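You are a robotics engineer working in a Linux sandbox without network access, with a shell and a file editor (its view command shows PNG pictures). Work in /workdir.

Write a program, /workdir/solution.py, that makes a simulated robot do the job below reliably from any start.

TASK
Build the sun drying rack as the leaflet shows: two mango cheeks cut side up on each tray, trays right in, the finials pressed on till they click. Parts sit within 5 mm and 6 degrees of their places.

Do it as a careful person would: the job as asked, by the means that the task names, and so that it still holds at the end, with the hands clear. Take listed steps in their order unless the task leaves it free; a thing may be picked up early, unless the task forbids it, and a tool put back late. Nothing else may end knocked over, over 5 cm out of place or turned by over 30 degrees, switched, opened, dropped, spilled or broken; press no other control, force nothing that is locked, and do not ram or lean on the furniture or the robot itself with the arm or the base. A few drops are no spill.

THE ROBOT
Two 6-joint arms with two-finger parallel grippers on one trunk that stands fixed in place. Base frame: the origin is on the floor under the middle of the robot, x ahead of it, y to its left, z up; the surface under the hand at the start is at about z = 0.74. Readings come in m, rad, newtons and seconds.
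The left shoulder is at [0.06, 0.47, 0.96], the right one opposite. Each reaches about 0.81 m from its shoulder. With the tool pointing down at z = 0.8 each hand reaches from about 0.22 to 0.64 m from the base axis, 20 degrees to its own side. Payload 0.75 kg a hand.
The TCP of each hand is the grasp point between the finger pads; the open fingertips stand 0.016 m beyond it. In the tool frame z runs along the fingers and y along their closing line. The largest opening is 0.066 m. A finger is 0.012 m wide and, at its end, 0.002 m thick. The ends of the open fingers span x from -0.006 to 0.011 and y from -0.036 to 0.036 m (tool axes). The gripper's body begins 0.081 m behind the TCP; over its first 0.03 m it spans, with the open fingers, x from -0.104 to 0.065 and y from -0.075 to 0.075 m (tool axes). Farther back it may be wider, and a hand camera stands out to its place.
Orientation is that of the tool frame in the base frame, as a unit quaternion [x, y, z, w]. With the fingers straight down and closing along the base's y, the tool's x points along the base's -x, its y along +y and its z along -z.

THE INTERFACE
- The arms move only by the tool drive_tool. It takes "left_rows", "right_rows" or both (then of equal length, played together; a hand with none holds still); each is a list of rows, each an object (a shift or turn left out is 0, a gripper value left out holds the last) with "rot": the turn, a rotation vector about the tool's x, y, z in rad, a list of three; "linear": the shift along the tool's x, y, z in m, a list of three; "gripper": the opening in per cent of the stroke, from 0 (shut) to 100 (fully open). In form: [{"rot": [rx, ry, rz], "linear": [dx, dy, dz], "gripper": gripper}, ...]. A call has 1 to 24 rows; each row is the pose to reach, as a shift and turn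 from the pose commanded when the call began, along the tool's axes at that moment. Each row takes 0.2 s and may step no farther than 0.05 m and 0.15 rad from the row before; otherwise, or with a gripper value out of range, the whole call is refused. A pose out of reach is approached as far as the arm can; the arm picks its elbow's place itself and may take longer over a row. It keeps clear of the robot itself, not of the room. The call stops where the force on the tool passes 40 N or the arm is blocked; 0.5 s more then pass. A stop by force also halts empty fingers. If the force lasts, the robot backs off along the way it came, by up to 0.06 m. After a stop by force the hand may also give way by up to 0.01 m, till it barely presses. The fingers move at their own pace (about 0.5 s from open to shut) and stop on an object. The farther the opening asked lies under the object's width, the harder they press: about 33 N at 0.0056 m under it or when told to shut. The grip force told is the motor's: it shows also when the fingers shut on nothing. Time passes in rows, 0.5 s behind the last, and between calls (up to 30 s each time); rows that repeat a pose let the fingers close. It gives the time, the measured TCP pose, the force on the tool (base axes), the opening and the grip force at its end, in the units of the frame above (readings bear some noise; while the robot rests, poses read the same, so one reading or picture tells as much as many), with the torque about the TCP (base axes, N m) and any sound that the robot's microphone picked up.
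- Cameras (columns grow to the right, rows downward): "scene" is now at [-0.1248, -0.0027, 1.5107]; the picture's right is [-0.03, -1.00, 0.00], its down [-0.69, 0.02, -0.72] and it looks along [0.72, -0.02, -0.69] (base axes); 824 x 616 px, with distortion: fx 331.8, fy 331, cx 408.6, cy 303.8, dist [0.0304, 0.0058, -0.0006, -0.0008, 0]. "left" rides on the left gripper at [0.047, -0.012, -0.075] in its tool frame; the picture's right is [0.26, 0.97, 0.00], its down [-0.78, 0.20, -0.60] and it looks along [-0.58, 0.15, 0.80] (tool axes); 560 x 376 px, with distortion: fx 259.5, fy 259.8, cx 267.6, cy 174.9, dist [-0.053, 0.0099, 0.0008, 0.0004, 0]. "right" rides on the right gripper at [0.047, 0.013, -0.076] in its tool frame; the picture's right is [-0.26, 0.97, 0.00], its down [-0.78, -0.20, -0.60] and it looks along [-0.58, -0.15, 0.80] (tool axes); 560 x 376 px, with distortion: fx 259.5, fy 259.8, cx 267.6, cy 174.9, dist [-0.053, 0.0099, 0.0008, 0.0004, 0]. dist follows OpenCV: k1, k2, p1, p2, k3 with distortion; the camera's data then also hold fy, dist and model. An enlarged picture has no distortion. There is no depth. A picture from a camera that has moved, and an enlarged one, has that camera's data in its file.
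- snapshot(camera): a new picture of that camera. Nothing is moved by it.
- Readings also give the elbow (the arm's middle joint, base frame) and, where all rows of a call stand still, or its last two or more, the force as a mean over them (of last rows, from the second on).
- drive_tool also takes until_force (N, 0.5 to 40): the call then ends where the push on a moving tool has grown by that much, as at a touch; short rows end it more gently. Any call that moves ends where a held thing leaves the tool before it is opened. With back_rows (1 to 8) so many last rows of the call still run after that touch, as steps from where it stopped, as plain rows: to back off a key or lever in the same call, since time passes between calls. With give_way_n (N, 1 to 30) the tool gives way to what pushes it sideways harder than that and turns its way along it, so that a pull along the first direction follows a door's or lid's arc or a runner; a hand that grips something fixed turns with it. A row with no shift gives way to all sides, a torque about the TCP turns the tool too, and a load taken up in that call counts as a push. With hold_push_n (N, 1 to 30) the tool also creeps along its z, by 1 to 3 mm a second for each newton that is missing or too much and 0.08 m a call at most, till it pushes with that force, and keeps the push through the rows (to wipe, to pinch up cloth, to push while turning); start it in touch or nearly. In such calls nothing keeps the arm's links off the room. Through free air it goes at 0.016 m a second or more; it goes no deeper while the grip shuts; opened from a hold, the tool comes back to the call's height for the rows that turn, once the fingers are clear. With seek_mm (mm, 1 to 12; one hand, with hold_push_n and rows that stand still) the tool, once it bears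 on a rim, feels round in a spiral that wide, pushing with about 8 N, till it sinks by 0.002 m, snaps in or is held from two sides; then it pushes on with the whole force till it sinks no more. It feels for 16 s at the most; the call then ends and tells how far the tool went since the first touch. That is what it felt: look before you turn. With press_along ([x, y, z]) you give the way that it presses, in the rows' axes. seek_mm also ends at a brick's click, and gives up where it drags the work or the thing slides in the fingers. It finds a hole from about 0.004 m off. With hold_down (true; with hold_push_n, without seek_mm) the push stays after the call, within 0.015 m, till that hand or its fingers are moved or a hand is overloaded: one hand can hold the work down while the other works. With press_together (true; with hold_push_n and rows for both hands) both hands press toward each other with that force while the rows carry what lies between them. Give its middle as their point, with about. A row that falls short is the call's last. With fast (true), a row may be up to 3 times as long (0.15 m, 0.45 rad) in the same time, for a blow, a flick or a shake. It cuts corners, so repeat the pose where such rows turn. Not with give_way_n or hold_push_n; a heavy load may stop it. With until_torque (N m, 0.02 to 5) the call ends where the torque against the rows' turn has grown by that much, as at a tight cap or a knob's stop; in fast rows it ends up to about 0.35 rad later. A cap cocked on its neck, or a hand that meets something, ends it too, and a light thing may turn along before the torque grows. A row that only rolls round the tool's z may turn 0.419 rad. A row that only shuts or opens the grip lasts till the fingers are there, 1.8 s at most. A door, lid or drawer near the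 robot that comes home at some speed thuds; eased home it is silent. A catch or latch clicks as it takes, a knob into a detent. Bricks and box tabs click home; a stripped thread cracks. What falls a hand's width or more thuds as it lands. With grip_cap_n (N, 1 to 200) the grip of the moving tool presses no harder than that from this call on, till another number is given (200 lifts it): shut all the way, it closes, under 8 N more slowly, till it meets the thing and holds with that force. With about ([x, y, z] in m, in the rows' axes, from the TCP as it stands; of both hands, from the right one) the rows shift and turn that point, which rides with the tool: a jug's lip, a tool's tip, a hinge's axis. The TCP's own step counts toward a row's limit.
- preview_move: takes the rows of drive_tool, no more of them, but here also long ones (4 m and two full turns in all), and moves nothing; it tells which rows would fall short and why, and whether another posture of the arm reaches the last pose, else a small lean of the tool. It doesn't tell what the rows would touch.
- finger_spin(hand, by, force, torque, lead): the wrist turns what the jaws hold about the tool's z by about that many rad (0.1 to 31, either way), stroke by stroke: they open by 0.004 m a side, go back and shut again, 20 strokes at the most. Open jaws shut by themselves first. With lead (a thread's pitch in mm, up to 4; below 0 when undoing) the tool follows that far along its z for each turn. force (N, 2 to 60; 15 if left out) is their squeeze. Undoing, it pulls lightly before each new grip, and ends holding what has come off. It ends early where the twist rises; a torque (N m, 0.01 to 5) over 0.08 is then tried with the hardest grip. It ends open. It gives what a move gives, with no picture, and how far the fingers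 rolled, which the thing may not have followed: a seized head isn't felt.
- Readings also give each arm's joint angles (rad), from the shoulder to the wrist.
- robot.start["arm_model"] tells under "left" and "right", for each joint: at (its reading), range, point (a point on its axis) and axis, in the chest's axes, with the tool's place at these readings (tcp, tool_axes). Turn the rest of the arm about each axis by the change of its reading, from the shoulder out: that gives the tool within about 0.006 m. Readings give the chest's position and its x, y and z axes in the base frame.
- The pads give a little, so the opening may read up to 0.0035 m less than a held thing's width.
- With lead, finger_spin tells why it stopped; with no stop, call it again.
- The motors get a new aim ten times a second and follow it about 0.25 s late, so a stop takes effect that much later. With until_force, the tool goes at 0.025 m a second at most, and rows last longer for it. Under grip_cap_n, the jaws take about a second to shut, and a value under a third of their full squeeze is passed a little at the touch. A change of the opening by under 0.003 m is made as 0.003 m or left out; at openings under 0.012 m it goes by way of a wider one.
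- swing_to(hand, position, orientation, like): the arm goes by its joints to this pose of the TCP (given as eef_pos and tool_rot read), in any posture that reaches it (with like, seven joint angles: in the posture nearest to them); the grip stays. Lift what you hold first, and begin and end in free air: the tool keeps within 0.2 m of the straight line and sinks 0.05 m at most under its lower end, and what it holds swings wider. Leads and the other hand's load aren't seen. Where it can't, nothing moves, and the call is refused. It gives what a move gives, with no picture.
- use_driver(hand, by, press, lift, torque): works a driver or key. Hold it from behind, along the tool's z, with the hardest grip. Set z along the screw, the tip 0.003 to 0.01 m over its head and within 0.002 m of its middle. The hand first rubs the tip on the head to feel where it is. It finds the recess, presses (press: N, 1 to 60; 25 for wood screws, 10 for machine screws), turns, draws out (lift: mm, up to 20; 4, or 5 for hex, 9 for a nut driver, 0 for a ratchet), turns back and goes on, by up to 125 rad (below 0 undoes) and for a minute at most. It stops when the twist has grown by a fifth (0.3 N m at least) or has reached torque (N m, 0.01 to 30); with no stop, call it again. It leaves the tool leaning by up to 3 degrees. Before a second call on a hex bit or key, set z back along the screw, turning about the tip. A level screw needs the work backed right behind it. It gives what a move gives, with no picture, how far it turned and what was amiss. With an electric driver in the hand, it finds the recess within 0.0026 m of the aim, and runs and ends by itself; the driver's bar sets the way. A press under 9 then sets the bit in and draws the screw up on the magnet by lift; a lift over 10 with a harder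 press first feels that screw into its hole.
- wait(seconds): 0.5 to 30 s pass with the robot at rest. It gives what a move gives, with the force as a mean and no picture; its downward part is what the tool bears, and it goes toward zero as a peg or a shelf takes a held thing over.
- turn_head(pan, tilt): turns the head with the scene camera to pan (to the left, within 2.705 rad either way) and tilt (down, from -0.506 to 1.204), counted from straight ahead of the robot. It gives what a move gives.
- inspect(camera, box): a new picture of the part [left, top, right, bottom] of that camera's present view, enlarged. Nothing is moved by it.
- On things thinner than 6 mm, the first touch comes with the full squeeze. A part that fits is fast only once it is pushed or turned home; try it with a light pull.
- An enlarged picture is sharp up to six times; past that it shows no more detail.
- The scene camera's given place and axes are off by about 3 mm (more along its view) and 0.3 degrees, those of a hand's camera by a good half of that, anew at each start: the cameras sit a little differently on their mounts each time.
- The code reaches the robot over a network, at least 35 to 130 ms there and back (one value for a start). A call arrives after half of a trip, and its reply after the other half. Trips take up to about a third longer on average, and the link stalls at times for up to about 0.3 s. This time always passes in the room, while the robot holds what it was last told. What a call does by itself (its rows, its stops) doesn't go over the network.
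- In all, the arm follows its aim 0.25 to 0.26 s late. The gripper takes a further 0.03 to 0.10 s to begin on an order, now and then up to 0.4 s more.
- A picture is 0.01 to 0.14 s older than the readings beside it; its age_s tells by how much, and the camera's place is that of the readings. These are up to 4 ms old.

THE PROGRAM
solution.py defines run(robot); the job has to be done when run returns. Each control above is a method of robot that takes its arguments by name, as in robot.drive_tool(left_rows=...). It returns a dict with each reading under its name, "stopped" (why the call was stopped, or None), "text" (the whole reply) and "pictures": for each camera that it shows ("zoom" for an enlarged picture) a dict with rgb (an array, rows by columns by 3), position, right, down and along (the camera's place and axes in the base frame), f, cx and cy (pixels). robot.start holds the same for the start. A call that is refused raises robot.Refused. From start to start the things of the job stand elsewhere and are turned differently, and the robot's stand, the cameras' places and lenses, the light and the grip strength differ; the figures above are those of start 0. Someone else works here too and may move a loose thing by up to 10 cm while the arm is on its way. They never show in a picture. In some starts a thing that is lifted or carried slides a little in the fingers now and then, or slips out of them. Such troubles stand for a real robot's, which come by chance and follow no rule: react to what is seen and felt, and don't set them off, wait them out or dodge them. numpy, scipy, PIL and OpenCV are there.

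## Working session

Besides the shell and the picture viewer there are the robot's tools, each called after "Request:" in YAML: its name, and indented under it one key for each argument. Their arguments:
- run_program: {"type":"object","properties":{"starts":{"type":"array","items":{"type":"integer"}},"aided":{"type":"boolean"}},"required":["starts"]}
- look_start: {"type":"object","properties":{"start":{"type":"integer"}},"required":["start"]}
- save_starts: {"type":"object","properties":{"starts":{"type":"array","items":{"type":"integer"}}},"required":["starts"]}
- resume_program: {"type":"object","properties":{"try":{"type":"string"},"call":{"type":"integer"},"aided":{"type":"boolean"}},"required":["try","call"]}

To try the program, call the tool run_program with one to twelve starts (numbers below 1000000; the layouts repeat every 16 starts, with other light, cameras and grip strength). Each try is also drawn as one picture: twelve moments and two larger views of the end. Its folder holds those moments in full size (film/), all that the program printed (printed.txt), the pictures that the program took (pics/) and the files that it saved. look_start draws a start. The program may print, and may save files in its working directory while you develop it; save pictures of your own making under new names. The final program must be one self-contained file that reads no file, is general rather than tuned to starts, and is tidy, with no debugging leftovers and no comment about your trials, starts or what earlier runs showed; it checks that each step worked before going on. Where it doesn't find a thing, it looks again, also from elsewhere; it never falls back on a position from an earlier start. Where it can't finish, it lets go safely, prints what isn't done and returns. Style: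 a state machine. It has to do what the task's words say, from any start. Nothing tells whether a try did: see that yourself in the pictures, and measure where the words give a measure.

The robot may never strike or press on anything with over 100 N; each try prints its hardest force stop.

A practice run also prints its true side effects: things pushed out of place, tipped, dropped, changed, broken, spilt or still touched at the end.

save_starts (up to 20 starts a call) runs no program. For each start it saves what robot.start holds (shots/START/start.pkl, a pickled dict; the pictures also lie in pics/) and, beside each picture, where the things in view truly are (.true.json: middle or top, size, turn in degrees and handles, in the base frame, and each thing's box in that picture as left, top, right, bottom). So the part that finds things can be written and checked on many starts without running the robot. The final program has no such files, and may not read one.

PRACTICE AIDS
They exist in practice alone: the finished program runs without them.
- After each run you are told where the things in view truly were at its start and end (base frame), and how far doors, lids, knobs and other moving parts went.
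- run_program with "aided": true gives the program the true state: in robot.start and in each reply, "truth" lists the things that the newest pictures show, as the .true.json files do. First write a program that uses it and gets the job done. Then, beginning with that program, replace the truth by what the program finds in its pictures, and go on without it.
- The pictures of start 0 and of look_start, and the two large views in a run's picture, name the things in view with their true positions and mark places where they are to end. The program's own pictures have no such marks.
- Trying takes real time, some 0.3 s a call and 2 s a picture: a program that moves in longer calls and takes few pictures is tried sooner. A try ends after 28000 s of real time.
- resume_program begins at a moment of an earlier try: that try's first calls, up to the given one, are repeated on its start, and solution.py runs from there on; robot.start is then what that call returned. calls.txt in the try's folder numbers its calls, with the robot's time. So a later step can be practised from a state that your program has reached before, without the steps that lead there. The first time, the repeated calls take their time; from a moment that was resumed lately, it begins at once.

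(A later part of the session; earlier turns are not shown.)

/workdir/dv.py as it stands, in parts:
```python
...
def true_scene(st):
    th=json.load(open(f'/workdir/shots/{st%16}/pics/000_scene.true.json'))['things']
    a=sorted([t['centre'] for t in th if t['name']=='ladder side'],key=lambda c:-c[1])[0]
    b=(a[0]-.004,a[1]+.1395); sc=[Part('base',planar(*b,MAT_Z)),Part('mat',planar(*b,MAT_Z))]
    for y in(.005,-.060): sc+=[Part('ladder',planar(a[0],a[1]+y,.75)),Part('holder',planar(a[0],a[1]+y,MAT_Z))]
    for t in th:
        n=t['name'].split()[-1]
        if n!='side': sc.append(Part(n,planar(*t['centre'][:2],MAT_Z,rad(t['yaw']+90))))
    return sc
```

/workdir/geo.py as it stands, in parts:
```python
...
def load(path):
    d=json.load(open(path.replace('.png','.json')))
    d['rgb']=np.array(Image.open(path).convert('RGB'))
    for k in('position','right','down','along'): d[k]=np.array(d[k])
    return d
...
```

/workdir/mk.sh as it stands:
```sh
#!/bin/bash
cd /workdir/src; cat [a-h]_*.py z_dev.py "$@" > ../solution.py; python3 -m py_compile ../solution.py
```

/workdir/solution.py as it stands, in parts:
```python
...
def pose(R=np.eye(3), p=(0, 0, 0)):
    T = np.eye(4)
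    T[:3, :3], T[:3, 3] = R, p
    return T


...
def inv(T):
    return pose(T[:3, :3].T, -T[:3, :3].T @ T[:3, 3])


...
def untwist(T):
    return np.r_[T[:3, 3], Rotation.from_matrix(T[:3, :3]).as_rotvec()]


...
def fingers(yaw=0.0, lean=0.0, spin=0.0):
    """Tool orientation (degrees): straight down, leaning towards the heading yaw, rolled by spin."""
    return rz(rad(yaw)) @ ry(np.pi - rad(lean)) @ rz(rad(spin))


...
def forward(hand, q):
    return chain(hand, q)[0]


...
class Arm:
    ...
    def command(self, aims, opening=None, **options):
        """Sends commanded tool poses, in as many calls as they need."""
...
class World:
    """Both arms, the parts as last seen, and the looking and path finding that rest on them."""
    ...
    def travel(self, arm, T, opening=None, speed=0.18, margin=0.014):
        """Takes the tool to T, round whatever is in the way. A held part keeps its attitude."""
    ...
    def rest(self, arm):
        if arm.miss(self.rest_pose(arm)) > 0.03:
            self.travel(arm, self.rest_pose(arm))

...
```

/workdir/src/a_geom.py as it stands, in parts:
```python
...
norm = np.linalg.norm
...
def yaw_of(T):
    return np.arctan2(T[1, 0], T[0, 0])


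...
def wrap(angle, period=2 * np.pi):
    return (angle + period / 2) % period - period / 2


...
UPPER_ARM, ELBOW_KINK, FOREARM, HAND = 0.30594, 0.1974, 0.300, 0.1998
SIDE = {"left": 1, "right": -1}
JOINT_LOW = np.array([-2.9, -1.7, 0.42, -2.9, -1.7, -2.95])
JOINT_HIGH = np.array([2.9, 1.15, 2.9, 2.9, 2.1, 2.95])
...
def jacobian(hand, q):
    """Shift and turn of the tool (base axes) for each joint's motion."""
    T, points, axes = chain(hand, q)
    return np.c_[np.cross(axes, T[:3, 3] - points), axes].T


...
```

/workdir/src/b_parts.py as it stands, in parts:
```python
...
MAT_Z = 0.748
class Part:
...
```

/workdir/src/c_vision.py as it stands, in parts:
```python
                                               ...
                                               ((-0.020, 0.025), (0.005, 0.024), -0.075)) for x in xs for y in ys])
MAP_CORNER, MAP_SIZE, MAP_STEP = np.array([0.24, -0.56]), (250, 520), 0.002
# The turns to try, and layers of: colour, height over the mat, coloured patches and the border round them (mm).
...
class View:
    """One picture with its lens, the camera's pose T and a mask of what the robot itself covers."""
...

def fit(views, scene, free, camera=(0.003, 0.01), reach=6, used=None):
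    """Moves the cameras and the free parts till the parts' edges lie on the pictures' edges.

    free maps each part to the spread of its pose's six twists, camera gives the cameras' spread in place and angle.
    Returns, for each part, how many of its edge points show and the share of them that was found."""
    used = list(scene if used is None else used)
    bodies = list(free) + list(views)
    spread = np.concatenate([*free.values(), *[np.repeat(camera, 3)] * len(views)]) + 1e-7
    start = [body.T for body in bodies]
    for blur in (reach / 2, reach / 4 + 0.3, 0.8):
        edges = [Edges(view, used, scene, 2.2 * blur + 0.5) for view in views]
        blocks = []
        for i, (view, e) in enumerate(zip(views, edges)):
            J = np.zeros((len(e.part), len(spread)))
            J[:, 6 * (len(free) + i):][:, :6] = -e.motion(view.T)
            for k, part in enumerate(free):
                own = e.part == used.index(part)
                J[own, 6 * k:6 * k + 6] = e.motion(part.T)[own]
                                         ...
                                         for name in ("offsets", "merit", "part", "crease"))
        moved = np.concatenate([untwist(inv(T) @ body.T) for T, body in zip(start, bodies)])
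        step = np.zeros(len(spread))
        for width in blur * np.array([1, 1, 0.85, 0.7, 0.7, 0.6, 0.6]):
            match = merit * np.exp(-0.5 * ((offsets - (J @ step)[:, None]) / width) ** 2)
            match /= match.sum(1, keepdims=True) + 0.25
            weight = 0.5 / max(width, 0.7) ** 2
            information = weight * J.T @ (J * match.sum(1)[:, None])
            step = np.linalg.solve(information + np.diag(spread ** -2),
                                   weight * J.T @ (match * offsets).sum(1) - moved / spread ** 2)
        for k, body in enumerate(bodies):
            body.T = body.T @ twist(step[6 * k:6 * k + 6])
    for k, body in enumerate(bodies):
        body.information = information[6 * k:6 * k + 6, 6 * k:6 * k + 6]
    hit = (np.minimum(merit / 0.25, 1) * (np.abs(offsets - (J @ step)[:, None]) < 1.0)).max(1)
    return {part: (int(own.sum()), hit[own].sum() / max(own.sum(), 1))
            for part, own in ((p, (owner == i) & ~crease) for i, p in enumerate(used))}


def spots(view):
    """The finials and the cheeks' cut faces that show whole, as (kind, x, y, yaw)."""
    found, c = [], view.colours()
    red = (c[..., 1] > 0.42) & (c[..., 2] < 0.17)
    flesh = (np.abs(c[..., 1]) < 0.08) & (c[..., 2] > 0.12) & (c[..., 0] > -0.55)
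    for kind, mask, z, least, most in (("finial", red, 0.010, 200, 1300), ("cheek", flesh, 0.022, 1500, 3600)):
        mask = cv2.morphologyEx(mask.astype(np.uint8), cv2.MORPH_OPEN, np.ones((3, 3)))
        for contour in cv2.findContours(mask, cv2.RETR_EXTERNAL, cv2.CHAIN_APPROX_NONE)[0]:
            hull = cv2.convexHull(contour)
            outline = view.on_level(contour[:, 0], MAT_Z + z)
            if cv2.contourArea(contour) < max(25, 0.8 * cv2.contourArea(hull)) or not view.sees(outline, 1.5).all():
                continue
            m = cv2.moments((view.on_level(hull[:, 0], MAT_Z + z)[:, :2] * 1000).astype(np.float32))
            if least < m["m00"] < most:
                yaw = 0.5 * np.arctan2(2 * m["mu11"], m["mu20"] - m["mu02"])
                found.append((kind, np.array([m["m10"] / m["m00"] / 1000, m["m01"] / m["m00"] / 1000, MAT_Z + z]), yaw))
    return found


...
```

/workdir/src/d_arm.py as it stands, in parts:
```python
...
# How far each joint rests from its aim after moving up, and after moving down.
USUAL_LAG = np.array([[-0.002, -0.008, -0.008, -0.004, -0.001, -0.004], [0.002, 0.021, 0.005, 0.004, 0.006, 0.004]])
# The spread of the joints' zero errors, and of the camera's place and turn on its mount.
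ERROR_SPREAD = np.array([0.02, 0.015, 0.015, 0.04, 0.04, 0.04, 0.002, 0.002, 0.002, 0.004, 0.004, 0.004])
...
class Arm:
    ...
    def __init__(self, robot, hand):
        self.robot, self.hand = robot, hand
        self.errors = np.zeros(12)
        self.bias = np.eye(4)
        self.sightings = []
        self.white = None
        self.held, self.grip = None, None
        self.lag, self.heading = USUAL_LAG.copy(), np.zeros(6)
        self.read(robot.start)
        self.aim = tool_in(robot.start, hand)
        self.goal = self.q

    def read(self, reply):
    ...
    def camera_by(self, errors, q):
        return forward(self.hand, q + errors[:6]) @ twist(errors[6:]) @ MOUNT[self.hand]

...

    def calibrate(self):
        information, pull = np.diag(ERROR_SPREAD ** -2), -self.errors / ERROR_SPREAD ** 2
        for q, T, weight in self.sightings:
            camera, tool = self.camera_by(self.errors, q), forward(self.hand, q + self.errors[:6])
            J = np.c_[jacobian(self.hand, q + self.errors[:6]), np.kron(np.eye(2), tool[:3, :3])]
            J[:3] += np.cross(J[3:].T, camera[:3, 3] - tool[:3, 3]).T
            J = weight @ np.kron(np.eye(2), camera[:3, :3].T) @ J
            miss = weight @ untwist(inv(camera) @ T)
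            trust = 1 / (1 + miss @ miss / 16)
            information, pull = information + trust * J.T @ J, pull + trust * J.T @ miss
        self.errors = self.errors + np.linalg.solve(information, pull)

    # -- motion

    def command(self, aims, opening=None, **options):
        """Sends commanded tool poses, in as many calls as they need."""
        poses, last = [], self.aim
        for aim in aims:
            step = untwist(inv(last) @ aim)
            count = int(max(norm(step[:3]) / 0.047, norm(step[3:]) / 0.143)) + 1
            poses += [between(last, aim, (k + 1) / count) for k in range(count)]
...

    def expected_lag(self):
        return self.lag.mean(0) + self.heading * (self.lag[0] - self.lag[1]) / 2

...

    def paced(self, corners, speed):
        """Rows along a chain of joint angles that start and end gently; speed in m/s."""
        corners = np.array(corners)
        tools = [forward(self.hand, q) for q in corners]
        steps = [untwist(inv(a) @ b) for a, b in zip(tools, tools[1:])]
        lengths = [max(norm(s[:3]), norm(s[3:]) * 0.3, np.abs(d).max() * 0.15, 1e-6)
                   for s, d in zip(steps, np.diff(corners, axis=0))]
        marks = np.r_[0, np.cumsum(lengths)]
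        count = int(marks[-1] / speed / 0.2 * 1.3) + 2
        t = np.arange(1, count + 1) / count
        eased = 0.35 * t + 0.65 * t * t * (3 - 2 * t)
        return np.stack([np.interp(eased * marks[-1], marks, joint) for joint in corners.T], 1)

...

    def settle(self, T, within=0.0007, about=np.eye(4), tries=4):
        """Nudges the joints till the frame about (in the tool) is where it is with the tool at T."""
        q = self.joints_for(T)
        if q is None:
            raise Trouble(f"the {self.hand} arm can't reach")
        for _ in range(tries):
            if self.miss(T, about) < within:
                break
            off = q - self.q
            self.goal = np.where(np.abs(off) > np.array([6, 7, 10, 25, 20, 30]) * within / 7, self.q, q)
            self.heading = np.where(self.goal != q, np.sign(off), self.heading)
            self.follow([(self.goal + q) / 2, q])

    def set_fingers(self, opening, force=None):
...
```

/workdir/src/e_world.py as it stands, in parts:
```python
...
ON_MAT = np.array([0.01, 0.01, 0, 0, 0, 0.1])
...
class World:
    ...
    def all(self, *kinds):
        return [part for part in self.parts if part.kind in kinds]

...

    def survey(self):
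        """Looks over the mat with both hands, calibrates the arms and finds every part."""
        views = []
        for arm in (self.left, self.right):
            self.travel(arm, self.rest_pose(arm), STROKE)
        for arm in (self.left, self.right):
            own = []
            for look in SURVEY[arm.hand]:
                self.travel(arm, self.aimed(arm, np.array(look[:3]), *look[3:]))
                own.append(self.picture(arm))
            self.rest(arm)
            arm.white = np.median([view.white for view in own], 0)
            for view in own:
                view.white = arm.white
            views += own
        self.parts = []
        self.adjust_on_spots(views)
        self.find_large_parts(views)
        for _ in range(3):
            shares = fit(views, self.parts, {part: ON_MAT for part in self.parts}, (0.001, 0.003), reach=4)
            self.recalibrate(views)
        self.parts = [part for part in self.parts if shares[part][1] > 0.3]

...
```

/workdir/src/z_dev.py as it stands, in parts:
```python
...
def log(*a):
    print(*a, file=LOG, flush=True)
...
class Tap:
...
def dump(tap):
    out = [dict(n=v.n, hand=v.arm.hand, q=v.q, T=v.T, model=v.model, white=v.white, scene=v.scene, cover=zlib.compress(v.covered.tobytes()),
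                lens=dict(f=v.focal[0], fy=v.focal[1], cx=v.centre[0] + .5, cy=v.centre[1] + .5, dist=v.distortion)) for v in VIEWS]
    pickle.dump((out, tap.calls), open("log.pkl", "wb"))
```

Request:
run_program:
  starts: [5,14]

```text
start 5: the program ran to its end; ended at 160 s after 107 calls; force stops 0; side effects: none; picture: runs/006_start5/film.png
truly, at the start (base frame, m): ladder side middle [0.625, -0.207, 0.842], turned -90.0 degrees; ladder side middle [0.625, -0.272, 0.842], turned -90.0 degrees; cane tray middle [0.623, 0.118, 0.757], turned -90.0 degrees; mango cheek middle [0.391, -0.181, 0.759], turned 55.0 degrees; mango cheek middle [0.497, -0.232, 0.759], turned -5.0 degrees; cane tray middle [0.623, 0.283, 0.757], turned -90.0 degrees; mango cheek middle [0.422, -0.337, 0.759], turned 5.0 degrees; mango cheek middle [0.497, -0.337, 0.759], turned 0.0 degrees; cane tray middle [0.461, 0.283, 0.757], turned -90.0 degrees; mango cheek middle [0.411, -0.435, 0.759], turned -25.0 degrees; mango cheek middle [0.497, -0.442, 0.759], turned 5.0 degrees; net roof middle [0.662, -0.411, 0.763], turned -157.0 degrees; red finial middle [0.411, 0.166, 0.758], turned -117.0 degrees; red finial middle [0.485, 0.158, 0.758], turned -90.0 degrees; red finial middle [0.447, -0.009, 0.758], turned -87.0 degrees; red finial middle [0.514, 0.065, 0.758], turned -87.0 degrees
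truly, at the end (base frame, m): ladder side middle [0.625, -0.207, 0.842], turned -90.0 degrees; ladder side middle [0.625, -0.272, 0.842], turned -90.0 degrees; cane tray middle [0.623, 0.118, 0.757], turned -90.0 degrees; mango cheek middle [0.391, -0.181, 0.759], turned 55.0 degrees; mango cheek middle [0.497, -0.232, 0.759], turned -5.0 degrees; cane tray middle [0.623, 0.283, 0.757], turned -90.0 degrees; mango cheek middle [0.422, -0.337, 0.759], turned 5.0 degrees; mango cheek middle [0.497, -0.337, 0.759], turned 0.0 degrees; cane tray middle [0.461, 0.283, 0.757], turned -90.0 degrees; mango cheek middle [0.411, -0.435, 0.759], turned -25.0 degrees; mango cheek middle [0.497, -0.442, 0.759], turned 5.0 degrees; net roof middle [0.662, -0.411, 0.763], turned -157.0 degrees; red finial middle [0.411, 0.166, 0.758], turned -117.0 degrees; red finial middle [0.485, 0.158, 0.758], turned -90.0 degrees; red finial middle [0.447, -0.009, 0.758], turned -87.0 degrees; red finial middle [0.514, 0.065, 0.758], turned -87.0 degrees
21

start 14: the program ran to its end; ended at 163 s after 104 calls; force stops 0; side effects: none; picture: runs/006_start14/film.png
truly, at the start (base frame, m): ladder side middle [0.525, -0.207, 0.842], turned -90.0 degrees; ladder side middle [0.525, -0.272, 0.842], turned -90.0 degrees; cane tray middle [0.523, 0.118, 0.757], turned -90.0 degrees; mango cheek middle [0.306, -0.203, 0.759], turned 60.0 degrees; mango cheek middle [0.401, -0.113, 0.759], turned -20.0 degrees; cane tray middle [0.523, 0.283, 0.757], turned -90.0 degrees; mango cheek middle [0.322, -0.337, 0.759], turned 5.0 degrees; mango cheek middle [0.397, -0.337, 0.759], turned 0.0 degrees; cane tray middle [0.331, 0.273, 0.757], turned -11.0 degrees;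 mango cheek middle [0.322, -0.442, 0.759], turned 10.0 degrees; mango cheek middle [0.397, -0.442, 0.759], turned 5.0 degrees; net roof middle [0.564, -0.396, 0.763], turned 20.0 degrees; red finial middle [0.321, 0.143, 0.758], turned 145.0 degrees; red finial middle [0.373, 0.165, 0.758], turned -153.0 degrees; red finial middle [0.342, 0.023, 0.758], turned 46.0 degrees; red finial middle [0.367, 0.104, 0.758], turned 140.0 degrees
truly, at the end (base frame, m): ladder side middle [0.525, -0.207, 0.842], turned -90.0 degrees; ladder side middle [0.525, -0.272, 0.842], turned -90.0 degrees; cane tray middle [0.523, 0.118, 0.757], turned -90.0 degrees; mango cheek middle [0.306, -0.203, 0.759], turned 60.0 degrees; mango cheek middle [0.401, -0.113, 0.759], turned -20.0 degrees; cane tray middle [0.523, 0.283, 0.757], turned -90.0 degrees; mango cheek middle [0.322, -0.337, 0.759], turned 5.0 degrees; cane tray middle [0.331, 0.273, 0.757], turned -11.0 degrees; mango cheek middle [0.322, -0.442, 0.759], turned 10.0 degrees; mango cheek middle [0.397, -0.442, 0.759], turned 5.0 degrees; net roof middle [0.564, -0.396, 0.763], turned 20.0 degrees; red finial middle [0.321, 0.143, 0.758], turned 145.0 degrees; rack work board middle [0.44, -0.067, 0.752], turned -90.0 degrees; rack plinth middle [0.52, -0.067, 0.76], turned -90.0 degrees; sun drying rack leaflet middle [0.744, -0.076, 0.873], turned -87.0 degrees
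20
```

```bash
cd /workdir; cat runs/006_start5/log.txt; grep -v '^[0-9]' runs/006_start14/log.txt | head -26; grep -l plinth shots/*/pics/*.true.json | head -3; python3 -c "
import json,glob
seen=set()
for f in glob.glob('shots/*/pics/*.true.json'):
    for t in json.load(open(f))['things']:
        if t['name'] not in seen: seen.add(t['name']); print(t['name'],t['centre'],t['size'],t.get('foot_top_z'))" | grep -i -E 'rack|hold|stand'
```

```text
survey done 41 72.84444785118103
finial [0.519 0.068 0.748] -29.4
finial [0.489 0.16  0.748] -12.7
finial [0.414 0.167 0.748] -21.8
finial [ 0.452 -0.007  0.748] -52.5
cheek [ 0.505 -0.23   0.748] 86.2
cheek [ 0.43  -0.336  0.748] -85.3
cheek [ 0.506 -0.336  0.748] -89.1
cheek [ 0.398 -0.18   0.748] -35.2
cheek [ 0.507 -0.441  0.748] -85.1
cheek [ 1.385 -0.225  0.748] 5.1
cheek [ 0.42  -0.434  0.748] 63.8
ladder [ 0.633 -0.199  0.75 ] 0.5
ladder [ 0.633 -0.264  0.75 ] 0.5
base [ 0.627 -0.064  0.748] 0.5
roof [ 0.671 -0.408  0.748] -66.0
tray [0.463 0.285 0.748] 0.7
tray [0.627 0.121 0.748] 0.5
tray [0.625 0.286 0.748] 0.6
mat [ 0.628 -0.065  0.748] 0.5
holder [ 0.632 -0.199  0.748] 0.6
holder [ 0.633 -0.264  0.748] 0.5
left [ 35.5  -5.1  -1.7 -82.2   1.1  26.2   0.5   1.6   0.9   3.3  -0.3   0.3]
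right [  8.5   0.3  -0.9  -7.7 -41.1  -0.2   1.8  -0.5   2.3   1.8   0.1  -0. ]
travel [3.0 1.9 0.6 | -0.1 0.6 -0.1] [ 2.53   5.233 -5.692 10.499  5.72  -6.066]
0 0 [1.7 -1.8 4.0 | 0.4 0.1 -0.1] [-3.   7.9 -1.9 -3.6  0.2  1.6] [-1. -1.  1. -1. -1.  1.]
0 1 [4.0 1.9 2.2 | 0.1 0.2 -0.0] [ 3.9  7.4 -0.8 -1.6  0.2  6.6] [ 1. -1.  1.  1. -1.  1.]
0 2 [4.4 0.8 3.4 | 0.0 0.5 -0.2] [ 0.3  7.7  0.4  5.4 -1.8 -3.4] [-1. -1.  1.  1. -1. -1.]
0 3 [4.8 -2.9 3.1 | 1.0 0.7 -0.4] [-0.   6.2  1.8 -1.6 14.2 -1.4] [-1. -1.  1. -1.  1.  1.]
1 0 [-0.2 0.8 0.5 | 0.1 0.1 -0.2] [ 0.5  5.4 -9.8  2.4  5.1 -6.1] [-1.  1. -1.  1. -1. -1.]
1 1 [-0.8 0.5 1.5 | -0.1 -0.2 -0.2] [-1.3  4.6 -5.3 -1.6 -3.9 -3.1] [-1. -1.  1. -1. -1.  1.]
1 2 [0.7 0.5 1.1 | -0.1 -0.1 0.0] [ 0.   1.7  2.2 -2.6 -5.9  3.9] [ 1. -1.  1. -1.  1.  1.]
1 3 [1.3 -0.4 0.7 | 0.2 0.2 -0.2] [ 0.6  2.3 -1.3  0.4  5.1 -3.1] [ 1. -1. -1.  1.  1. -1.]
2 0 [-0.1 -0.5 1.3 | 0.2 0.1 0.0] [-1.3  4.5 -5.9  0.4  3.5 -1.2] [ 1. -1.  1. -1. -1.  1.]
2 1 [2.5 -0.2 1.4 | 0.1 0.1 0.1] [ 1.1  1.2  6.5 -4.6 -2.5  9.8] [ 1. -1.  1. -1. -1.  1.]
2 2 [1.6 -0.2 0.9 | 0.1 0.1 -0.3] [ 0.6  1.   3.4 -1.6 -0.5 -1.2] [-1. -1. -1.  1.  1. -1.]
2 3 [0.9 -0.2 0.6 | 0.1 0.0 -0.2] [ 0.3  0.7  2.  -1.6 -0.5 -1.2] [-1. -1. -1.  1.  1. -1.]
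3 0 [0.1 -0.5 0.1 | -0.0 -0.2 0.1] [-0.1 -3.   7.4 -5.4 -5.4  7.1] [ 1.  1. -1.  1.  1. -1.]
4 0 [0.4 1.3 -0.0 | -0.1 0.0 0.0] [ 1.4  2.5 -4.1  2.4  0.7 -0.7] [-1. -1.  1.  1. -1. -1.]
4 1 [-0.2 0.3 0.7 | -0.1 -0.1 -0.2] [-0.5  1.8 -1.7 -0.6 -2.3 -2.7] [-1. -1.  1. -1. -1. -1.]
4 2 [1.1 -0.1 0.6 | 0.2 0.1 -0.1] [ 0.7  1.9 -0.6 -0.6  2.7 -0.7] [ 1. -1.  1. -1.  1.  1.]
4 3 [1.5 -0.0 0.2 | 0.1 0.2 -0.1] [ 0.8  0.5  1.2  2.4  2.7 -2.7] [-1. -1.  1. -1. -1.  1.]
5 0 [-1.7 0.6 0.6 | -0.3 -0.0 0.0] [-2.3  3.6 -8.9  5.4 -1.5 -6.7] [ 1. -1. -1. -1.  1.  1.]
5 1 [1.9 0.2 0.6 | 0.1 0.2 -0.0] [1.1 0.9 2.7 0.4 0.5 2.3] [ 1. -1.  1. -1.  1.  1.]
5 2 [-0.5 -2.0 1.0 | 0.4 -0.0 -0.3] [-2.   1.9 -2.4 -3.6  5.5 -4.7] [-1. -1. -1. -1.  1. -1.]
5 3 [-0.1 1.1 -0.6 | -0.1 -0.0 0.1] [ 1.5  0.6 -2.3  0.4  0.5  2.3] [ 1. -1.  1.  1. -1.  1.]
  slide [1.2 0.2 1.1 | 0.2 0.2 0.1] [ 0.608  5.647 -7.233  2.992  7.201  0.361]
6 0 [2.5 -0.5 2.4 | -0.1 0.1 -0.1] [-1.3  0.8  9.5 -2.  -9.8  3.4] [-1. -1.  1. -1. -1.  1.]
6 1 [1.9 -1.0 1.7 | 0.1 0.2 -0.0] [-1.2  0.8  5.9 -1.  -2.8  2.4] [ 1. -1. -1.  1.  1. -1.]
6 2 [-0.5 -0.4 -0.0 | 0.0 0.1 0.1] [-1.1  0.4 -2.7  3.   2.2 -1.6] [ 1. -1. -1.  1.  1. -1.]
6 3 [1.3 0.1 0.3 | -0.1 -0.1 -0.2] [ 0.7 -2.4  8.9 -4.  -6.8  2.4] [ 1. -1.  1. -1. -1. -1.]
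  slide [-2.0 0.6 -2.1 | -0.0 0.1 0.1] [ 0.28  -1.52  -8.192  8.375  7.782 -8.406]
7 0 [0.0 0.6 0.2 | 0.1 0.2 0.1] [ 0.3  4.  -8.4  5.4  5.8 -4.4] [ 1.  1.  1. -1. -1.  1.]
7 1 [-0.6 0.2 0.4 | 0.2 -0.1 0.2] [ 0.7  3.6 -6.1 -3.6  3.8  4.6] [ 1. -1.  1. -1. -1.  1.]
7 2 [4.4 0.1 2.6 | -0.1 0.2 -0.2] [  0.7   1.7  12.3  -3.6 -10.2   5.6] [-1. -1.  1.  1. -1. -1.]
7 3 [1.1 1.0 0.4 | -0.2 0.2 -0.2] [ 0.5  1.6 -1.   5.4 -1.2 -6.4] [-1. -1. -1.  1.  1. -1.]
[[ -1.   2. -14.  -2.   2. -12.]
 [  2.  41.   1.   9.   9.  -3.]]
travel [-3.4 -0.2 -4.9 | 0.3 -0.8 0.3] [  2.838 -13.352   0.747 -18.836   0.613  24.268]
0 0 [-1.7 -1.4 -1.9 | 0.1 -0.5 -0.2] [-2.6 -6.3  2.7 -6.7 -4.5  0.6] [ 1.  1.  1. -1. -1.  1.]
0 1 [0.2 1.4 -0.3 | -0.3 0.0 1.3] [ 0.9 -1.   0.4 12.3 -0.5 12.6] [ 1.  1. -1.  1.  1.  1.]
0 2 [-0.7 -1.9 -0.3 | 0.3 -0.1 -0.7] [-2.6 -1.  -0.5 -8.7  1.5 -6.4] [-1.  1. -1. -1.  1. -1.]
0 3 [-0.5 0.3 -0.6 | -0.0 -0.0 0.1] [ 0.7 -1.  -1.6  0.3  2.5  2.6] [ 1.  1. -1.  1. -1.  1.]
1 0 [1.7 0.4 -0.0 | 0.1 -0.1 -0.4] [ 2.5 -2.9  7.8 -5.8 -6.1  1.2] [-1.  1. -1.  1.  1. -1.]
1 1 [1.1 -0.3 0.0 | 0.0 0.1 -0.3] [ 0.1 -1.3  3.6 -1.8 -1.1 -3.8] [-1.  1. -1.  1.  1. -1.]
1 2 [0.7 -1.3 0.1 | -0.1 0.4 0.6] [-4.8  0.4 -1.1 11.2  5.9 -3.8] [-1.  1. -1.  1.  1.  1.]
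1 3 [0.7 -0.8 0.4 | 0.0 0.2 0.1] [-1.7  0.7  0.5  1.2  1.9 -0.8] [ 1.  1.  1. -1. -1.  1.]
2 0 [-1.1 -0.2 -0.9 | 0.2 -0.1 -0.1] [ 1.2 -1.2 -3.3 -8.2  4.6  5.8] [-1. -1.  1.  1. -1. -1.]
2 1 [-0.3 0.6 0.6 | -0.1 -0.2 -0.3] [ 1.   1.6  0.5 -0.2 -5.4 -3.2] [-1.  1.  1.  1. -1. -1.]
2 2 [1.2 -0.3 0.1 | 0.1 0.1 0.5] [ 0.9 -1.1  3.6 -5.2 -0.4 14.8] [-1. -1.  1.  1.  1.  1.]
2 3 [-1.9 0.1 -1.2 | -0.2 -0.1 0.1] [-2.  -1.2 -5.5  8.8  4.6 -8.2] [-1.  1. -1.  1.  1. -1.]
3 0 [-1.7 -0.1 -0.9 | -0.1 -0.2 -0.2] [-1.2 -1.5 -2.8  2.3  0.2 -7.6] [ 1. -1.  1. -1. -1.  1.]
3 1 [-0.2 0.8 -0.3 | -0.1 -0.2 -0.2] [ 2.  -1.7  2.5 -2.7 -4.8  0.4] [ 1.  1.  1. -1. -1.  1.]
3 2 [0.1 0.0 0.5 | 0.2 -0.2 0.0] [  2.    0.6   2.2 -11.7  -4.8  13.4] [-1.  1. -1.  1.  1.  1.]
4 0 [-1.1 -0.5 -0.4 | -0.0 -0.1 0.5] [-1.9 -0.4 -2.1  1.9  0.2  5.4] [-1. -1. -1.  1.  1. -1.]
4 1 [0.3 -0.1 -0.8 | 0.3 0.1 -0.8] [  2.6  -2.2   0.5 -12.1   4.2  -0.6] [ 1. -1.  1. -1.  1. -1.]
4 2 [1.3 1.0 -0.5 | -0.1 0.3 -0.2] [ 1.9 -1.7  1.   5.9  5.2 -7.6] [-1.  1.  1.  1. -1. -1.]
4 3 [-0.0 -0.1 0.4 | -0.3 0.0 -0.0] [ -3.    1.1  -0.2  12.9  -1.8 -14.6] [-1.  1. -1. -1. -1.  1.]
5 0 [1.8 0.3 0.5 | -0.0 0.3 -0.2] [ 1.   0.5  2.1  2.4  3.  -4.5] [-1.  1. -1.  1. -1. -1.]
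5 1 [-1.7 0.1 -0.2 | 0.1 -0.3 0.2] [ 0.8  0.7 -3.6 -5.6 -1.   8.5] [-1. -1. -1. -1. -1.  1.]
5 2 [-1.5 0.4 -0.0 | -0.2 -0.3 0.1] [-1.1  0.3 -1.   6.4 -6.  -4.5] [-1. -1.  1.  1. -1. -1.]
5 3 [0.7 -0.3 0.6 | 0.1 -0.1 0.2] [ 0.4 -0.   4.3 -5.6 -6.   8.5] [ 1. -1.  1. -1.  1.  1.]
  slide [-2.1 -0.5 -0.4 | -0.0 0.0 -0.1] [-2.489  1.318 -7.901  5.391  6.678 -9.35 ]
6 0 [0.1 -0.9 0.2 | -0.0 -0.2 -0.1] [-2.3 -1.   4.1 -1.6 -7.3 -2.4] [ 1. -1.  1. -1. -1.  1.]
6 1 [0.8 -0.9 -0.1 | 0.1 -0.0 0.0] [-1.2 -1.8  4.1 -3.6 -2.3  2.6] [ 1.  1. -1. -1.  1.  1.]
6 2 [0.8 0.5 0.7 | 0.1 0.1 -0.3] [ 2.7  1.7  0.9 -7.6 -0.3  4.6] [ 1.  1. -1.  1.  1. -1.]
6 3 [0.5 -0.3 0.2 | 0.0 0.2 -0.3] [-0.7  0.7 -1.   1.4  3.7 -6.4] [-1. -1. -1.  1.  1. -1.]
  slide [0.4 -0.8 0.2 | 0.1 0.2 0.4] [-1.126  0.556 -0.321 -1.531  2.743  8.222]
7 0 [1.0 -0.5 0.4 | 0.2 0.1 -0.1] [  1.    0.8   1.7 -10.5   0.7   9.2] [ 1. -1.  1. -1. -1. -1.]
7 1 [-1.3 0.6 -0.6 | 0.0 0.0 0.0] [ 1.3 -0.1 -5.1  0.5  5.7  1.2] [-1. -1. -1.  1. -1. -1.]
7 2 [-1.4 0.6 -0.9 | -0.1 -0.5 -0.1] [ 1.2 -3.   2.3 -5.5 -8.3  4.2] [-1. -1.  1.  1. -1. -1.]
7 3 [-0.3 0.4 -0.9 | -0.2 -0.1 -0.1] [-0.6 -3.1  1.9  8.5 -2.3 -9.8] [-1.  1. -1.  1.  1. -1.]
[[ -2. -10.  -7. -13.  -1.   5.]
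 [  2.  24.   3. -13.   5.   9.]]
survey done 41 75.07238030433655
finial [0.383 0.159 0.748] -20.1
finial [0.33  0.138 0.748] -46.6
finial [0.375 0.098 0.748] -53.9
cheek [ 0.403 -0.12   0.748] 68.4
finial [0.348 0.017 0.748] -42.0
cheek [ 0.318 -0.343  0.748] -88.1
cheek [ 0.391 -0.45   0.748] -88.7
cheek [ 0.394 -0.345  0.748] 88.7
cheek [ 0.306 -0.209  0.748] -31.7
cheek [ 0.315 -0.447  0.748] -81.0
ladder [ 0.525 -0.213  0.75 ] -1.4
ladder [ 0.523 -0.278  0.75 ] -1.5
base [ 0.525 -0.078  0.748] -1.6
roof [ 0.559 -0.408  0.748] -71.4
tray [0.344 0.268 0.748] 77.7
tray [0.531 0.107 0.748] -1.6
tray [0.536 0.273 0.748] -1.5
mat [ 0.524 -0.078  0.748] -1.5
holder [ 0.525 -0.213  0.748] -1.3
holder [ 0.523 -0.278  0.748] -1.5
left [ -31.9   -3.1    4.    15.4 -100.3   35.6    0.2   -0.4   -2.5    1.9    0.4    0.4]
right [-45.1  -6.4   7.3  51.5  30.9  70.2   2.1  -0.4   0.2  -0.   -1.7   0.7]
travel [1.0 -0.7 2.7 | 0.7 -0.0 -0.4] [ 0.398  9.677 -6.529 -6.026  9.509 -0.956]
  slide [-0.4 0.4 0.1 | -0.2 0.1 -0.2] [-1.269  0.007 -1.389  4.047 -2.928 -7.252]
  slide [-2.0 1.4 -1.3 | -0.1 -0.4 0.2] [ 1.943 -0.949 -3.74  -5.244  1.148  5.243]
```

```bash
cd /workdir
cat > src/x2.py <<'E'
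def run(robot):
    tap = Tap(robot); w = World(tap); out = []
    try:
        w.rest(w.left); a = w.right
        w.travel(a, pose(fingers(10, 45), [.44, -.05, .95]))
        q0 = a.goal.copy(); sc = np.array([.5, 1.5, 1, 1, 1, 1])
        seq = list(range(0, 31, 3)) + [30, 30] + list(range(27, -31, -3)) + [-30, -30] + [-20, -10, 0, 10, 0, 10, 0, 4, 0, 4, 20, 0, -20, 0, 0]
        for s in seq:
            q = q0 + s * 1e-3 * sc
            a.command([forward("right", q)]); out.append((q - q0, a.q - q0, a.reply["t"], a.reply["right_wrist_force"]))
        for amp in (30, 20):
          for s in (10, 14, 6, -6):
            q = q0 + s * 1e-3 * sc
            a.command([forward("right", q + (-1) ** k * amp * 1e-3 * sc * (1 - k / 8)) for k in range(9)]); out.append((q - q0, a.q - q0, a.reply["t"], a.reply["right_wrist_force"]))
        for e in (.5, .45, .4, .35, .3, .25):
            q = q0.copy(); q[2] = e; q[1] = .9; D = untwist(inv(a.aim) @ forward("right", q))
            log(e, tap.preview_move(right_rows=[{"linear": D[:3].tolist(), "rot": D[3:].tolist()}])["text"][:200])
    except Exception:
        traceback.print_exc(); log(traceback.format_exc())
    pickle.dump(out, open("out.pkl", "wb"))
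E
./mk.sh x2.py
```

```text
(no output)
```

Request:
run_program:
  starts: [5]

```text
start 5: the program ran to its end; ended at 69 s after 66 calls; force stops 0; side effects: none; picture: runs/007_start5/film.png
truly, at the start (base frame, m): ladder side middle [0.625, -0.207, 0.842], turned -90.0 degrees; ladder side middle [0.625, -0.272, 0.842], turned -90.0 degrees; cane tray middle [0.623, 0.118, 0.757], turned -90.0 degrees; mango cheek middle [0.391, -0.181, 0.759], turned 55.0 degrees; mango cheek middle [0.497, -0.232, 0.759], turned -5.0 degrees; cane tray middle [0.623, 0.283, 0.757], turned -90.0 degrees; mango cheek middle [0.422, -0.337, 0.759], turned 5.0 degrees; mango cheek middle [0.497, -0.337, 0.759], turned 0.0 degrees; cane tray middle [0.461, 0.283, 0.757], turned -90.0 degrees; mango cheek middle [0.411, -0.435, 0.759], turned -25.0 degrees; mango cheek middle [0.497, -0.442, 0.759], turned 5.0 degrees; net roof middle [0.662, -0.411, 0.763], turned -157.0 degrees; red finial middle [0.411, 0.166, 0.758], turned -117.0 degrees; red finial middle [0.485, 0.158, 0.758], turned -90.0 degrees; red finial middle [0.447, -0.009, 0.758], turned -87.0 degrees; red finial middle [0.514, 0.065, 0.758], turned -87.0 degrees
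truly, at the end (base frame, m): ladder side middle [0.625, -0.207, 0.842], turned -90.0 degrees; ladder side middle [0.625, -0.272, 0.842], turned -90.0 degrees; cane tray middle [0.623, 0.118, 0.757], turned -90.0 degrees; mango cheek middle [0.391, -0.181, 0.759], turned 55.0 degrees; mango cheek middle [0.497, -0.232, 0.759], turned -5.0 degrees; cane tray middle [0.623, 0.283, 0.757], turned -90.0 degrees; mango cheek middle [0.422, -0.337, 0.759], turned 5.0 degrees; mango cheek middle [0.497, -0.337, 0.759], turned 0.0 degrees; cane tray middle [0.461, 0.283, 0.757], turned -90.0 degrees; mango cheek middle [0.411, -0.435, 0.759], turned -25.0 degrees; mango cheek middle [0.497, -0.442, 0.759], turned 5.0 degrees; net roof middle [0.662, -0.411, 0.763], turned -157.0 degrees; red finial middle [0.411, 0.166, 0.758], turned -117.0 degrees; red finial middle [0.485, 0.158, 0.758], turned -90.0 degrees; red finial middle [0.447, -0.009, 0.758], turned -87.0 degrees; red finial middle [0.514, 0.065, 0.758], turned -87.0 degrees
```

```bash
cd /workdir && cat runs/007_start5/log.txt; python3 -c "
import pickle,numpy as np
o=pickle.load(open('runs/007_start5/out.pkl','rb'))
for c,m,t,f in o: print(f'{c[2]*1e3:4.0f} |',' '.join(f'{x*1e3:6.1f}' for x in m),'|',' '.join(f'{x*1e3:4.0f}' for x in m-c))
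"
```

```text
0.5 every row is in reach
0.45 every row is in reach
0.4 every row is in reach
0.35 every row is in reach
0.3 every row is in reach
0.25 every row is in reach
   0 |    2.6    5.1    3.0   -7.8    6.9    5.0 |    3    5    3   -8    7    5
   3 |    2.5    5.1    1.7   -0.8    7.9    5.0 |    1    1   -1   -4    5    2
   6 |    2.7    5.1    1.9   -4.8    7.9    8.0 |   -0   -4   -4  -11    2    2
   9 |    2.7    8.5    3.3   -2.8    7.9    8.0 |   -2   -5   -6  -12   -1   -1
  12 |    3.9   10.7    6.9    6.2   11.9   12.0 |   -2   -7   -5   -6   -0    0
  15 |    3.9   14.1   12.2    8.2   13.9   15.0 |   -4   -8   -3   -7   -1    0
  18 |    5.9   19.2   14.9    9.2   13.9   19.0 |   -3   -8   -3   -9   -4    1
  21 |    9.7   29.8   15.7   11.2   27.9   22.0 |   -1   -2   -5  -10    7    1
  24 |    9.6   32.9   17.4   13.2   25.9   26.0 |   -2   -3   -7  -11    2    2
  27 |   11.1   36.3   24.7   15.2   25.9   31.0 |   -2   -4   -2  -12   -1    4
  30 |   13.1   42.2   24.0   23.2   34.9   31.0 |   -2   -3   -6   -7    5    1
  30 |   13.2   42.2   24.2   23.2   34.9   31.0 |   -2   -3   -6   -7    5    1
  30 |   13.2   43.5   24.1   23.2   34.9   31.0 |   -2   -2   -6   -7    5    1
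  27 |   13.4   43.2   25.0   23.2   30.9   29.0 |   -0    3   -2   -4    4    2
  24 |   13.3   43.2   24.8   18.2   30.9   26.0 |    1    7    1   -6    7    2
  21 |   13.2   43.3   24.4   15.2   30.9   24.0 |    3   12    3   -6   10    3
  18 |   12.9   43.6   23.9   13.2   27.9   22.0 |    4   17    6   -5   10    4
  15 |    9.5   43.1   23.1   13.2   21.9   17.0 |    2   21    8   -2    7    2
  12 |    9.2   43.4   19.4    1.2   14.9   17.0 |    3   25    7  -11    3    5
   9 |    7.3   42.8   14.9    2.2   14.9   10.0 |    3   29    6   -7    6    1
   6 |    5.5   41.7   14.2    4.2   11.9    3.0 |    3   33    8   -2    6   -3
   3 |    4.5   41.6    7.5   -0.8   11.9    5.0 |    3   37    4   -4    9    2
   0 |    4.2   34.4    5.7   -4.8    7.9    5.0 |    4   34    6   -5    8    5
  -3 |    2.2   29.3    3.6   -7.8    2.9   -2.0 |    4   34    7   -5    6    1
  -6 |    0.9   24.1    1.9  -12.8    2.9   -2.0 |    4   33    8   -7    9    4
  -9 |    1.1   19.0    0.6  -16.8   -0.1   -2.0 |    6   33   10   -8    9    7
 -12 |   -1.0   15.5   -1.7  -16.8   -4.1   -8.0 |    5   33   10   -5    8    4
 -15 |   -2.8   11.6   -6.4  -16.8   -6.1  -15.0 |    5   34    9   -2    9    0
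 -18 |   -5.5    8.1  -11.6  -17.8  -11.1  -23.0 |    3   35    6    0    7   -5
 -21 |   -7.4    4.5  -14.9  -23.8  -11.1  -22.0 |    3   36    6   -3   10   -1
 -24 |  -11.4    0.1  -18.6  -23.8  -16.1  -30.0 |    1   36    5    0    8   -6
 -27 |  -12.8   -5.8  -20.6  -31.8  -28.1  -27.0 |    1   35    6   -5   -1    0
 -30 |  -12.9   -9.1  -20.9  -33.8  -25.1  -27.0 |    2   36    9   -4    5    3
 -30 |  -12.8   -9.4  -21.2  -33.8  -25.1  -27.0 |    2   36    9   -4    5    3
 -30 |  -12.8   -9.6  -22.5  -33.8  -25.1  -27.0 |    2   35    7   -4    5    3
 -20 |  -11.7  -10.3  -22.5  -28.8  -21.1  -20.0 |   -2   20   -3   -9   -1    0
 -10 |   -8.3  -10.5  -16.0  -17.8  -14.1  -11.0 |   -3    5   -6   -8   -4   -1
   0 |   -1.2   -2.2  -10.6  -10.8   -2.1    1.0 |   -1   -2  -11  -11   -2    1
  10 |    2.4   10.9    0.0    2.2    9.9    6.0 |   -3   -4  -10   -8   -0   -4
   0 |    2.8   13.1   -1.7    2.2   11.9   -1.0 |    3   13   -2    2   12   -1
  10 |    2.7   12.0    1.4    1.2   11.9   12.0 |   -2   -3   -9   -9    2    2
   0 |    1.2   13.4    1.4   -2.8    2.9    3.0 |    1   13    1   -3    3    3
   4 |    0.8   12.1    1.9   -2.8    2.9    3.0 |   -1    6   -2   -7   -1   -1
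   0 |    0.9   13.2    1.7   -7.8    4.9    3.0 |    1   13    2   -8    5    3
   4 |    0.8   13.2    1.6    1.2    4.9    1.0 |   -1    7   -2   -3    1   -3
  20 |    6.5   27.1    8.7   13.2   20.9   12.0 |   -4   -3  -11   -7    1   -8
   0 |    6.0   27.7    5.0   -5.8   11.9    5.0 |    6   28    5   -6   12    5
 -20 |   -4.8    5.1   -7.1  -26.8  -11.1  -11.0 |    5   35   13   -7    9    9
   0 |   -4.7    4.7   -5.6   -7.8   -6.1   -4.0 |   -5    5   -6   -8   -6   -4
   0 |   -4.3    4.3   -4.7   -5.8   -6.1   -2.0 |   -4    4   -5   -6   -6   -2
  10 |    3.9   27.9   12.6    4.2    9.9   10.0 |   -1   13    3   -6   -0    0
  14 |    7.7   37.8   12.1    2.2   20.9   17.0 |    1   17   -2  -12    7    3
   6 |    5.8   20.6    7.1   -4.8   11.9   10.0 |    3   12    1  -11    6    4
  -6 |   -0.8    6.6   -7.4   -9.8   -0.1   -6.0 |    2   16   -1   -4    6    0
  10 |    7.4   32.2   10.5    4.2   11.9   12.0 |    2   17    1   -6    2    2
  14 |    6.8   40.2   10.8    9.2   21.9   15.0 |   -0   19   -3   -5    8    1
   6 |    4.7   30.7    3.8    2.2   13.9    6.0 |    2   22   -2   -4    8    0
  -6 |   -1.0   10.3   -3.6  -10.8    2.9   -6.0 |    2   19    2   -5    9    0
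```

```bash
cd /workdir
python3 - <<'E'
s=open('src/c_vision.py').read()
s=s.replace("def fit(views, scene, free, camera=(0.003, 0.01), reach=6, used=None):","def fit(views, scene, free, camera=(0.0015, 0.005), reach=6, used=None, shared=0):")
s=s.replace("""    free maps each part to the spread of its pose's six twists, camera gives the cameras' spread in place and angle.
""","""    free maps each part to the spread of its pose's six twists, camera gives each camera's spread in place and angle,
    shared the covariance that the cameras have in common; only the used parts' edges count.
""")
s=s.replace("""    start = [body.T for body in bodies]
""","""    prior = np.diag(spread ** 2)
    prior[6 * len(free):, 6 * len(free):] += shared
    prior = np.linalg.inv(prior)
    start = [body.T for body in bodies]
""")
s=s.replace("""            step = np.linalg.solve(information + np.diag(spread ** -2),
                                   weight * J.T @ (match * offsets).sum(1) - moved / spread ** 2)
""","""            step = np.linalg.solve(information + prior, weight * J.T @ (match * offsets).sum(1) - prior @ moved)
""")
s=s.replace("""            if least < m["m00"] < most:
                yaw = 0.5 * np.arctan2(2 * m["mu11"], m["mu20"] - m["mu02"])
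                found.append((kind, np.array([m["m10"] / m["m00"] / 1000, m["m01"] / m["m00"] / 1000, MAT_Z + z]), yaw))
""","""            if least < m["m00"] < most:
                place = np.array([m["m10"] / m["m00"] / 1000, m["m01"] / m["m00"] / 1000, MAT_Z + z])
                if np.all(np.abs((place[:2] - MAP_CORNER) / MAP_STEP / MAP_SIZE - 0.5) < 0.5):
                    found.append((kind, place, 0.5 * np.arctan2(2 * m["mu11"], m["mu20"] - m["mu02"])))
""")
s=s.replace("np.array([0.24, -0.56]), (250, 520)","np.array([0.22, -0.56]), (260, 520)")
open('src/c_vision.py','w').write(s)

s=open('src/d_arm.py').read()
a=s.index("    def calibrate(self):"); b=s.index("    # -- motion")
s=s[:a]+'''    def sway(self, q):
        """How each of the errors twists the camera."""
        camera, tool = self.camera_by(self.errors, q), forward(self.hand, q + self.errors[:6])
        J = np.c_[jacobian(self.hand, q + self.errors[:6]), np.kron(np.eye(2), tool[:3, :3])]
        J[:3] += np.cross(J[3:].T, camera[:3, 3] - tool[:3, 3]).T
        return np.kron(np.eye(2), camera[:3, :3].T) @ J

    def calibrate(self):
        information, pull = np.diag(ERROR_SPREAD ** -2), -self.errors / ERROR_SPREAD ** 2
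        for q, T, weight in self.sightings:
            J, miss = weight @ self.sway(q), weight @ untwist(inv(self.camera_by(self.errors, q)) @ T)
            trust = 1 / (1 + miss @ miss / 16)
            information, pull = information + trust * J.T @ J, pull + trust * J.T @ miss
        self.errors = self.errors + np.linalg.solve(information, pull)

'''+s[b:]
s=s.replace("USUAL_LAG = np.array([[-0.002, -0.008, -0.008, -0.004, -0.001, -0.004], [0.002, 0.021, 0.005, 0.004, 0.006, 0.004]])","USUAL_LAG = np.array([[-0.002, -0.007, -0.007, -0.001, 0.001, -0.001], [0.003, 0.024, 0.006, 0.001, 0.005, 0.001]])")
a=s.index("    def expected_lag(self):"); b=s.index("    def paced(self")
s=s[:a]+'''    def expected_lag(self, q):
        lag = self.lag.copy()
        lag[1, 1] += 0.025 * (np.sin(q[1] + ELBOW_KINK) - 0.6)
        return lag.mean(0) + self.heading * (lag[0] - lag[1]) / 2 + self.drift

    def follow(self, path, opening=None, free=True, **options):
        """Goes through joint angles, one to a row. In free air it learns the lag from where it ends."""
        aims = []
        for q in path:
            self.heading = np.clip(self.heading + (q - self.goal) / 0.0008, -1, 1)
            self.goal = q
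            aims.append(forward(self.hand, q - self.expected_lag(q)))
        self.command(aims, opening, **options)
        if free:
            miss = np.clip(self.q - self.goal, -0.02, 0.02)
            self.drift += miss * [0.35, 0.1, 0.25, 0.5, 0.5, 0.5]
            for side, sign in enumerate((1, -1)):
                self.lag[side] += miss * [0.15, 0.6, 0.2, 0, 0, 0] * (self.heading * sign > 0.9)

'''+s[b:]
s=s.replace("self.lag, self.heading = USUAL_LAG.copy(), np.zeros(6)","self.lag, self.drift, self.heading = USUAL_LAG.copy(), np.zeros(6), np.zeros(6)")
s=s.replace("""            self.goal = np.where(np.abs(off) > np.array([6, 7, 10, 25, 20, 30]) * within / 7, self.q, q)
            self.heading = np.where(self.goal != q, np.sign(off), self.heading)
            self.follow([(self.goal + q) / 2, q])
""","""            self.heading = np.where(np.abs(off) > [0.0012, 0.002, 0.003, 0.003, 0.003, 0.003], np.sign(off), self.heading)
            self.goal = q
            self.follow([q])
""").replace("within=0.0007, about=np.eye(4), tries=4","within=0.0013, about=np.eye(4), tries=3")
open('src/d_arm.py','w').write(s)

s=open('src/e_world.py').read()
s=s.replace("""        for _ in range(3):
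            shares = fit(views, self.parts, {part: ON_MAT for part in self.parts}, (0.001, 0.003), reach=4)
""","""        for reach in (6, 4, 3):
            sway = np.concatenate([np.kron([view.arm is self.left, view.arm is self.right],
                                           view.arm.sway(view.q) * ERROR_SPREAD) for view in views])
            shares = fit(views, self.parts, {part: ON_MAT for part in self.parts}, (0.0005, 0.002), reach,
                         shared=sway @ sway.T)
""")
s=s.replace("""    def survey(self):
        \"\"\"Looks over the mat with both hands, calibrates the arms and finds every part.\"\"\"
""","""    def look_round(self):
""").replace("""            views += own
        self.parts = []
""","""            views += own
        return views

    def survey(self):
        \"\"\"Looks over the mat with both hands, calibrates the arms and finds every part.\"\"\"
        views = self.look_round()
        self.parts = []
""")
open('src/e_world.py','w').write(s)
s=open('src/a_geom.py').read()
s=s.replace("-1.7, 0.42,","-1.7, 0.38,")
open('src/a_geom.py','w').write(s)
s=open('dv.py').read()
s+='''
import zlib,os
def load_run(d):
    V,C=pickle.load(open(f'/workdir/runs/{d}/log.pkl','rb')); return V,C
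def load_view(d,e):
    f=glob.glob(f'/workdir/runs/{d}/pics/{e["n"]:03d}_*.png')[0]
    v=View(dict(rgb=cv2.imread(f)[...,::-1].copy(),**e['lens']),e['T'],e['white']); v.q=e['q']; v.n=e['n']; v.hand=e['hand']; v.model=e['model']
    v.covered=np.frombuffer(zlib.decompress(e['cover']),np.uint8).reshape(v.covered.shape).copy()
    v.scene=[Part(k,T) for k,T in e['scene'] or []]; return v
'''
s=s.replace("b=(a[0]-.004,a[1]+.1395)","b=(a[0]-.005,a[1]+.140)")
open('dv.py','w').write(s)
E
cat > t10.py <<'E'
from dv import *
for d in sys.argv[1:]:
    st=int(d.split('start')[1])
    class R: start=pickle.load(open(f'shots/{st%16}/start.pkl','rb'))
    w=World(R); V,C=load_run(d); vs=[load_view(d,e) for e in V[:18]]
    for v in vs: v.arm=getattr(w,v.hand)
    w.look_round=lambda:vs; t=time.time(); w.survey(); print(d,len(w.parts),round(time.time()-t,1))
    for p in true_scene(st):
        m=min(w.all(p.kind),key=lambda a:norm(a.at-p.at)); print(p.kind[:3],((m.at-p.at)[:2]*1e3).round(1),np.degrees(wrap(yaw_of(m.T)-yaw_of(p.T),np.pi)).round(1) if p.kind!='finial' else '',end='; ')
    print()
    for a in(w.left,w.right): print((a.errors*1e3).round(1),'res',(np.sqrt(np.mean([untwist(inv(a.camera_by(a.errors,q))@T)**2 for q,T,_ in a.sightings],0))*1e3).round(1))
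E
python3 t10.py 006_start5 006_start14
```

```text
Traceback (most recent call last):
  File "/workdir/t10.py", line 5, in <module>
    w=World(R); V,C=load_run(d); vs=[load_view(d,e) for e in V[:18]]
                                     ~~~~~~~~~^^^^^
  File "/workdir/dv.py", line 30, in load_view
    f=glob.glob(f'/workdir/runs/{d}/pics/{e["n"]:03d}_*.png')[0]
      ~~~~~~~~~~~~~~~~~~~~~~~~~~~~~~~~~~~~~~~~~~~~~~~~~~~~~~~^^^
IndexError: list index out of range
```

```bash
cd /workdir && ls runs/006_start5/pics | head -12 | tr '\n' ' '; head -8 runs/006_start5/calls.txt; python3 -c "
from dv import *
print([e['n'] for e in load_run('006_start5')[0]])"; ls runs/006_start5/pics | wc -l
```

```text
000_left.json 000_left.png 000_right.json 000_right.png 000_scene.json 000_scene.png 005_left.json 005_left.png 008_left.json 008_left.png 010_left.json 010_left.png 1 3.2 s drive_tool
2 5.2 s drive_tool
3 7.3 s drive_tool
4 7.4 s snapshot
5 10.2 s drive_tool
6 10.2 s snapshot
7 13.8 s drive_tool
8 13.9 s snapshot
[4, 6, 8, 10, 12, 14, 17, 19, 21, 24, 26, 28, 30, 32, 34, 36, 38, 40]
42
```

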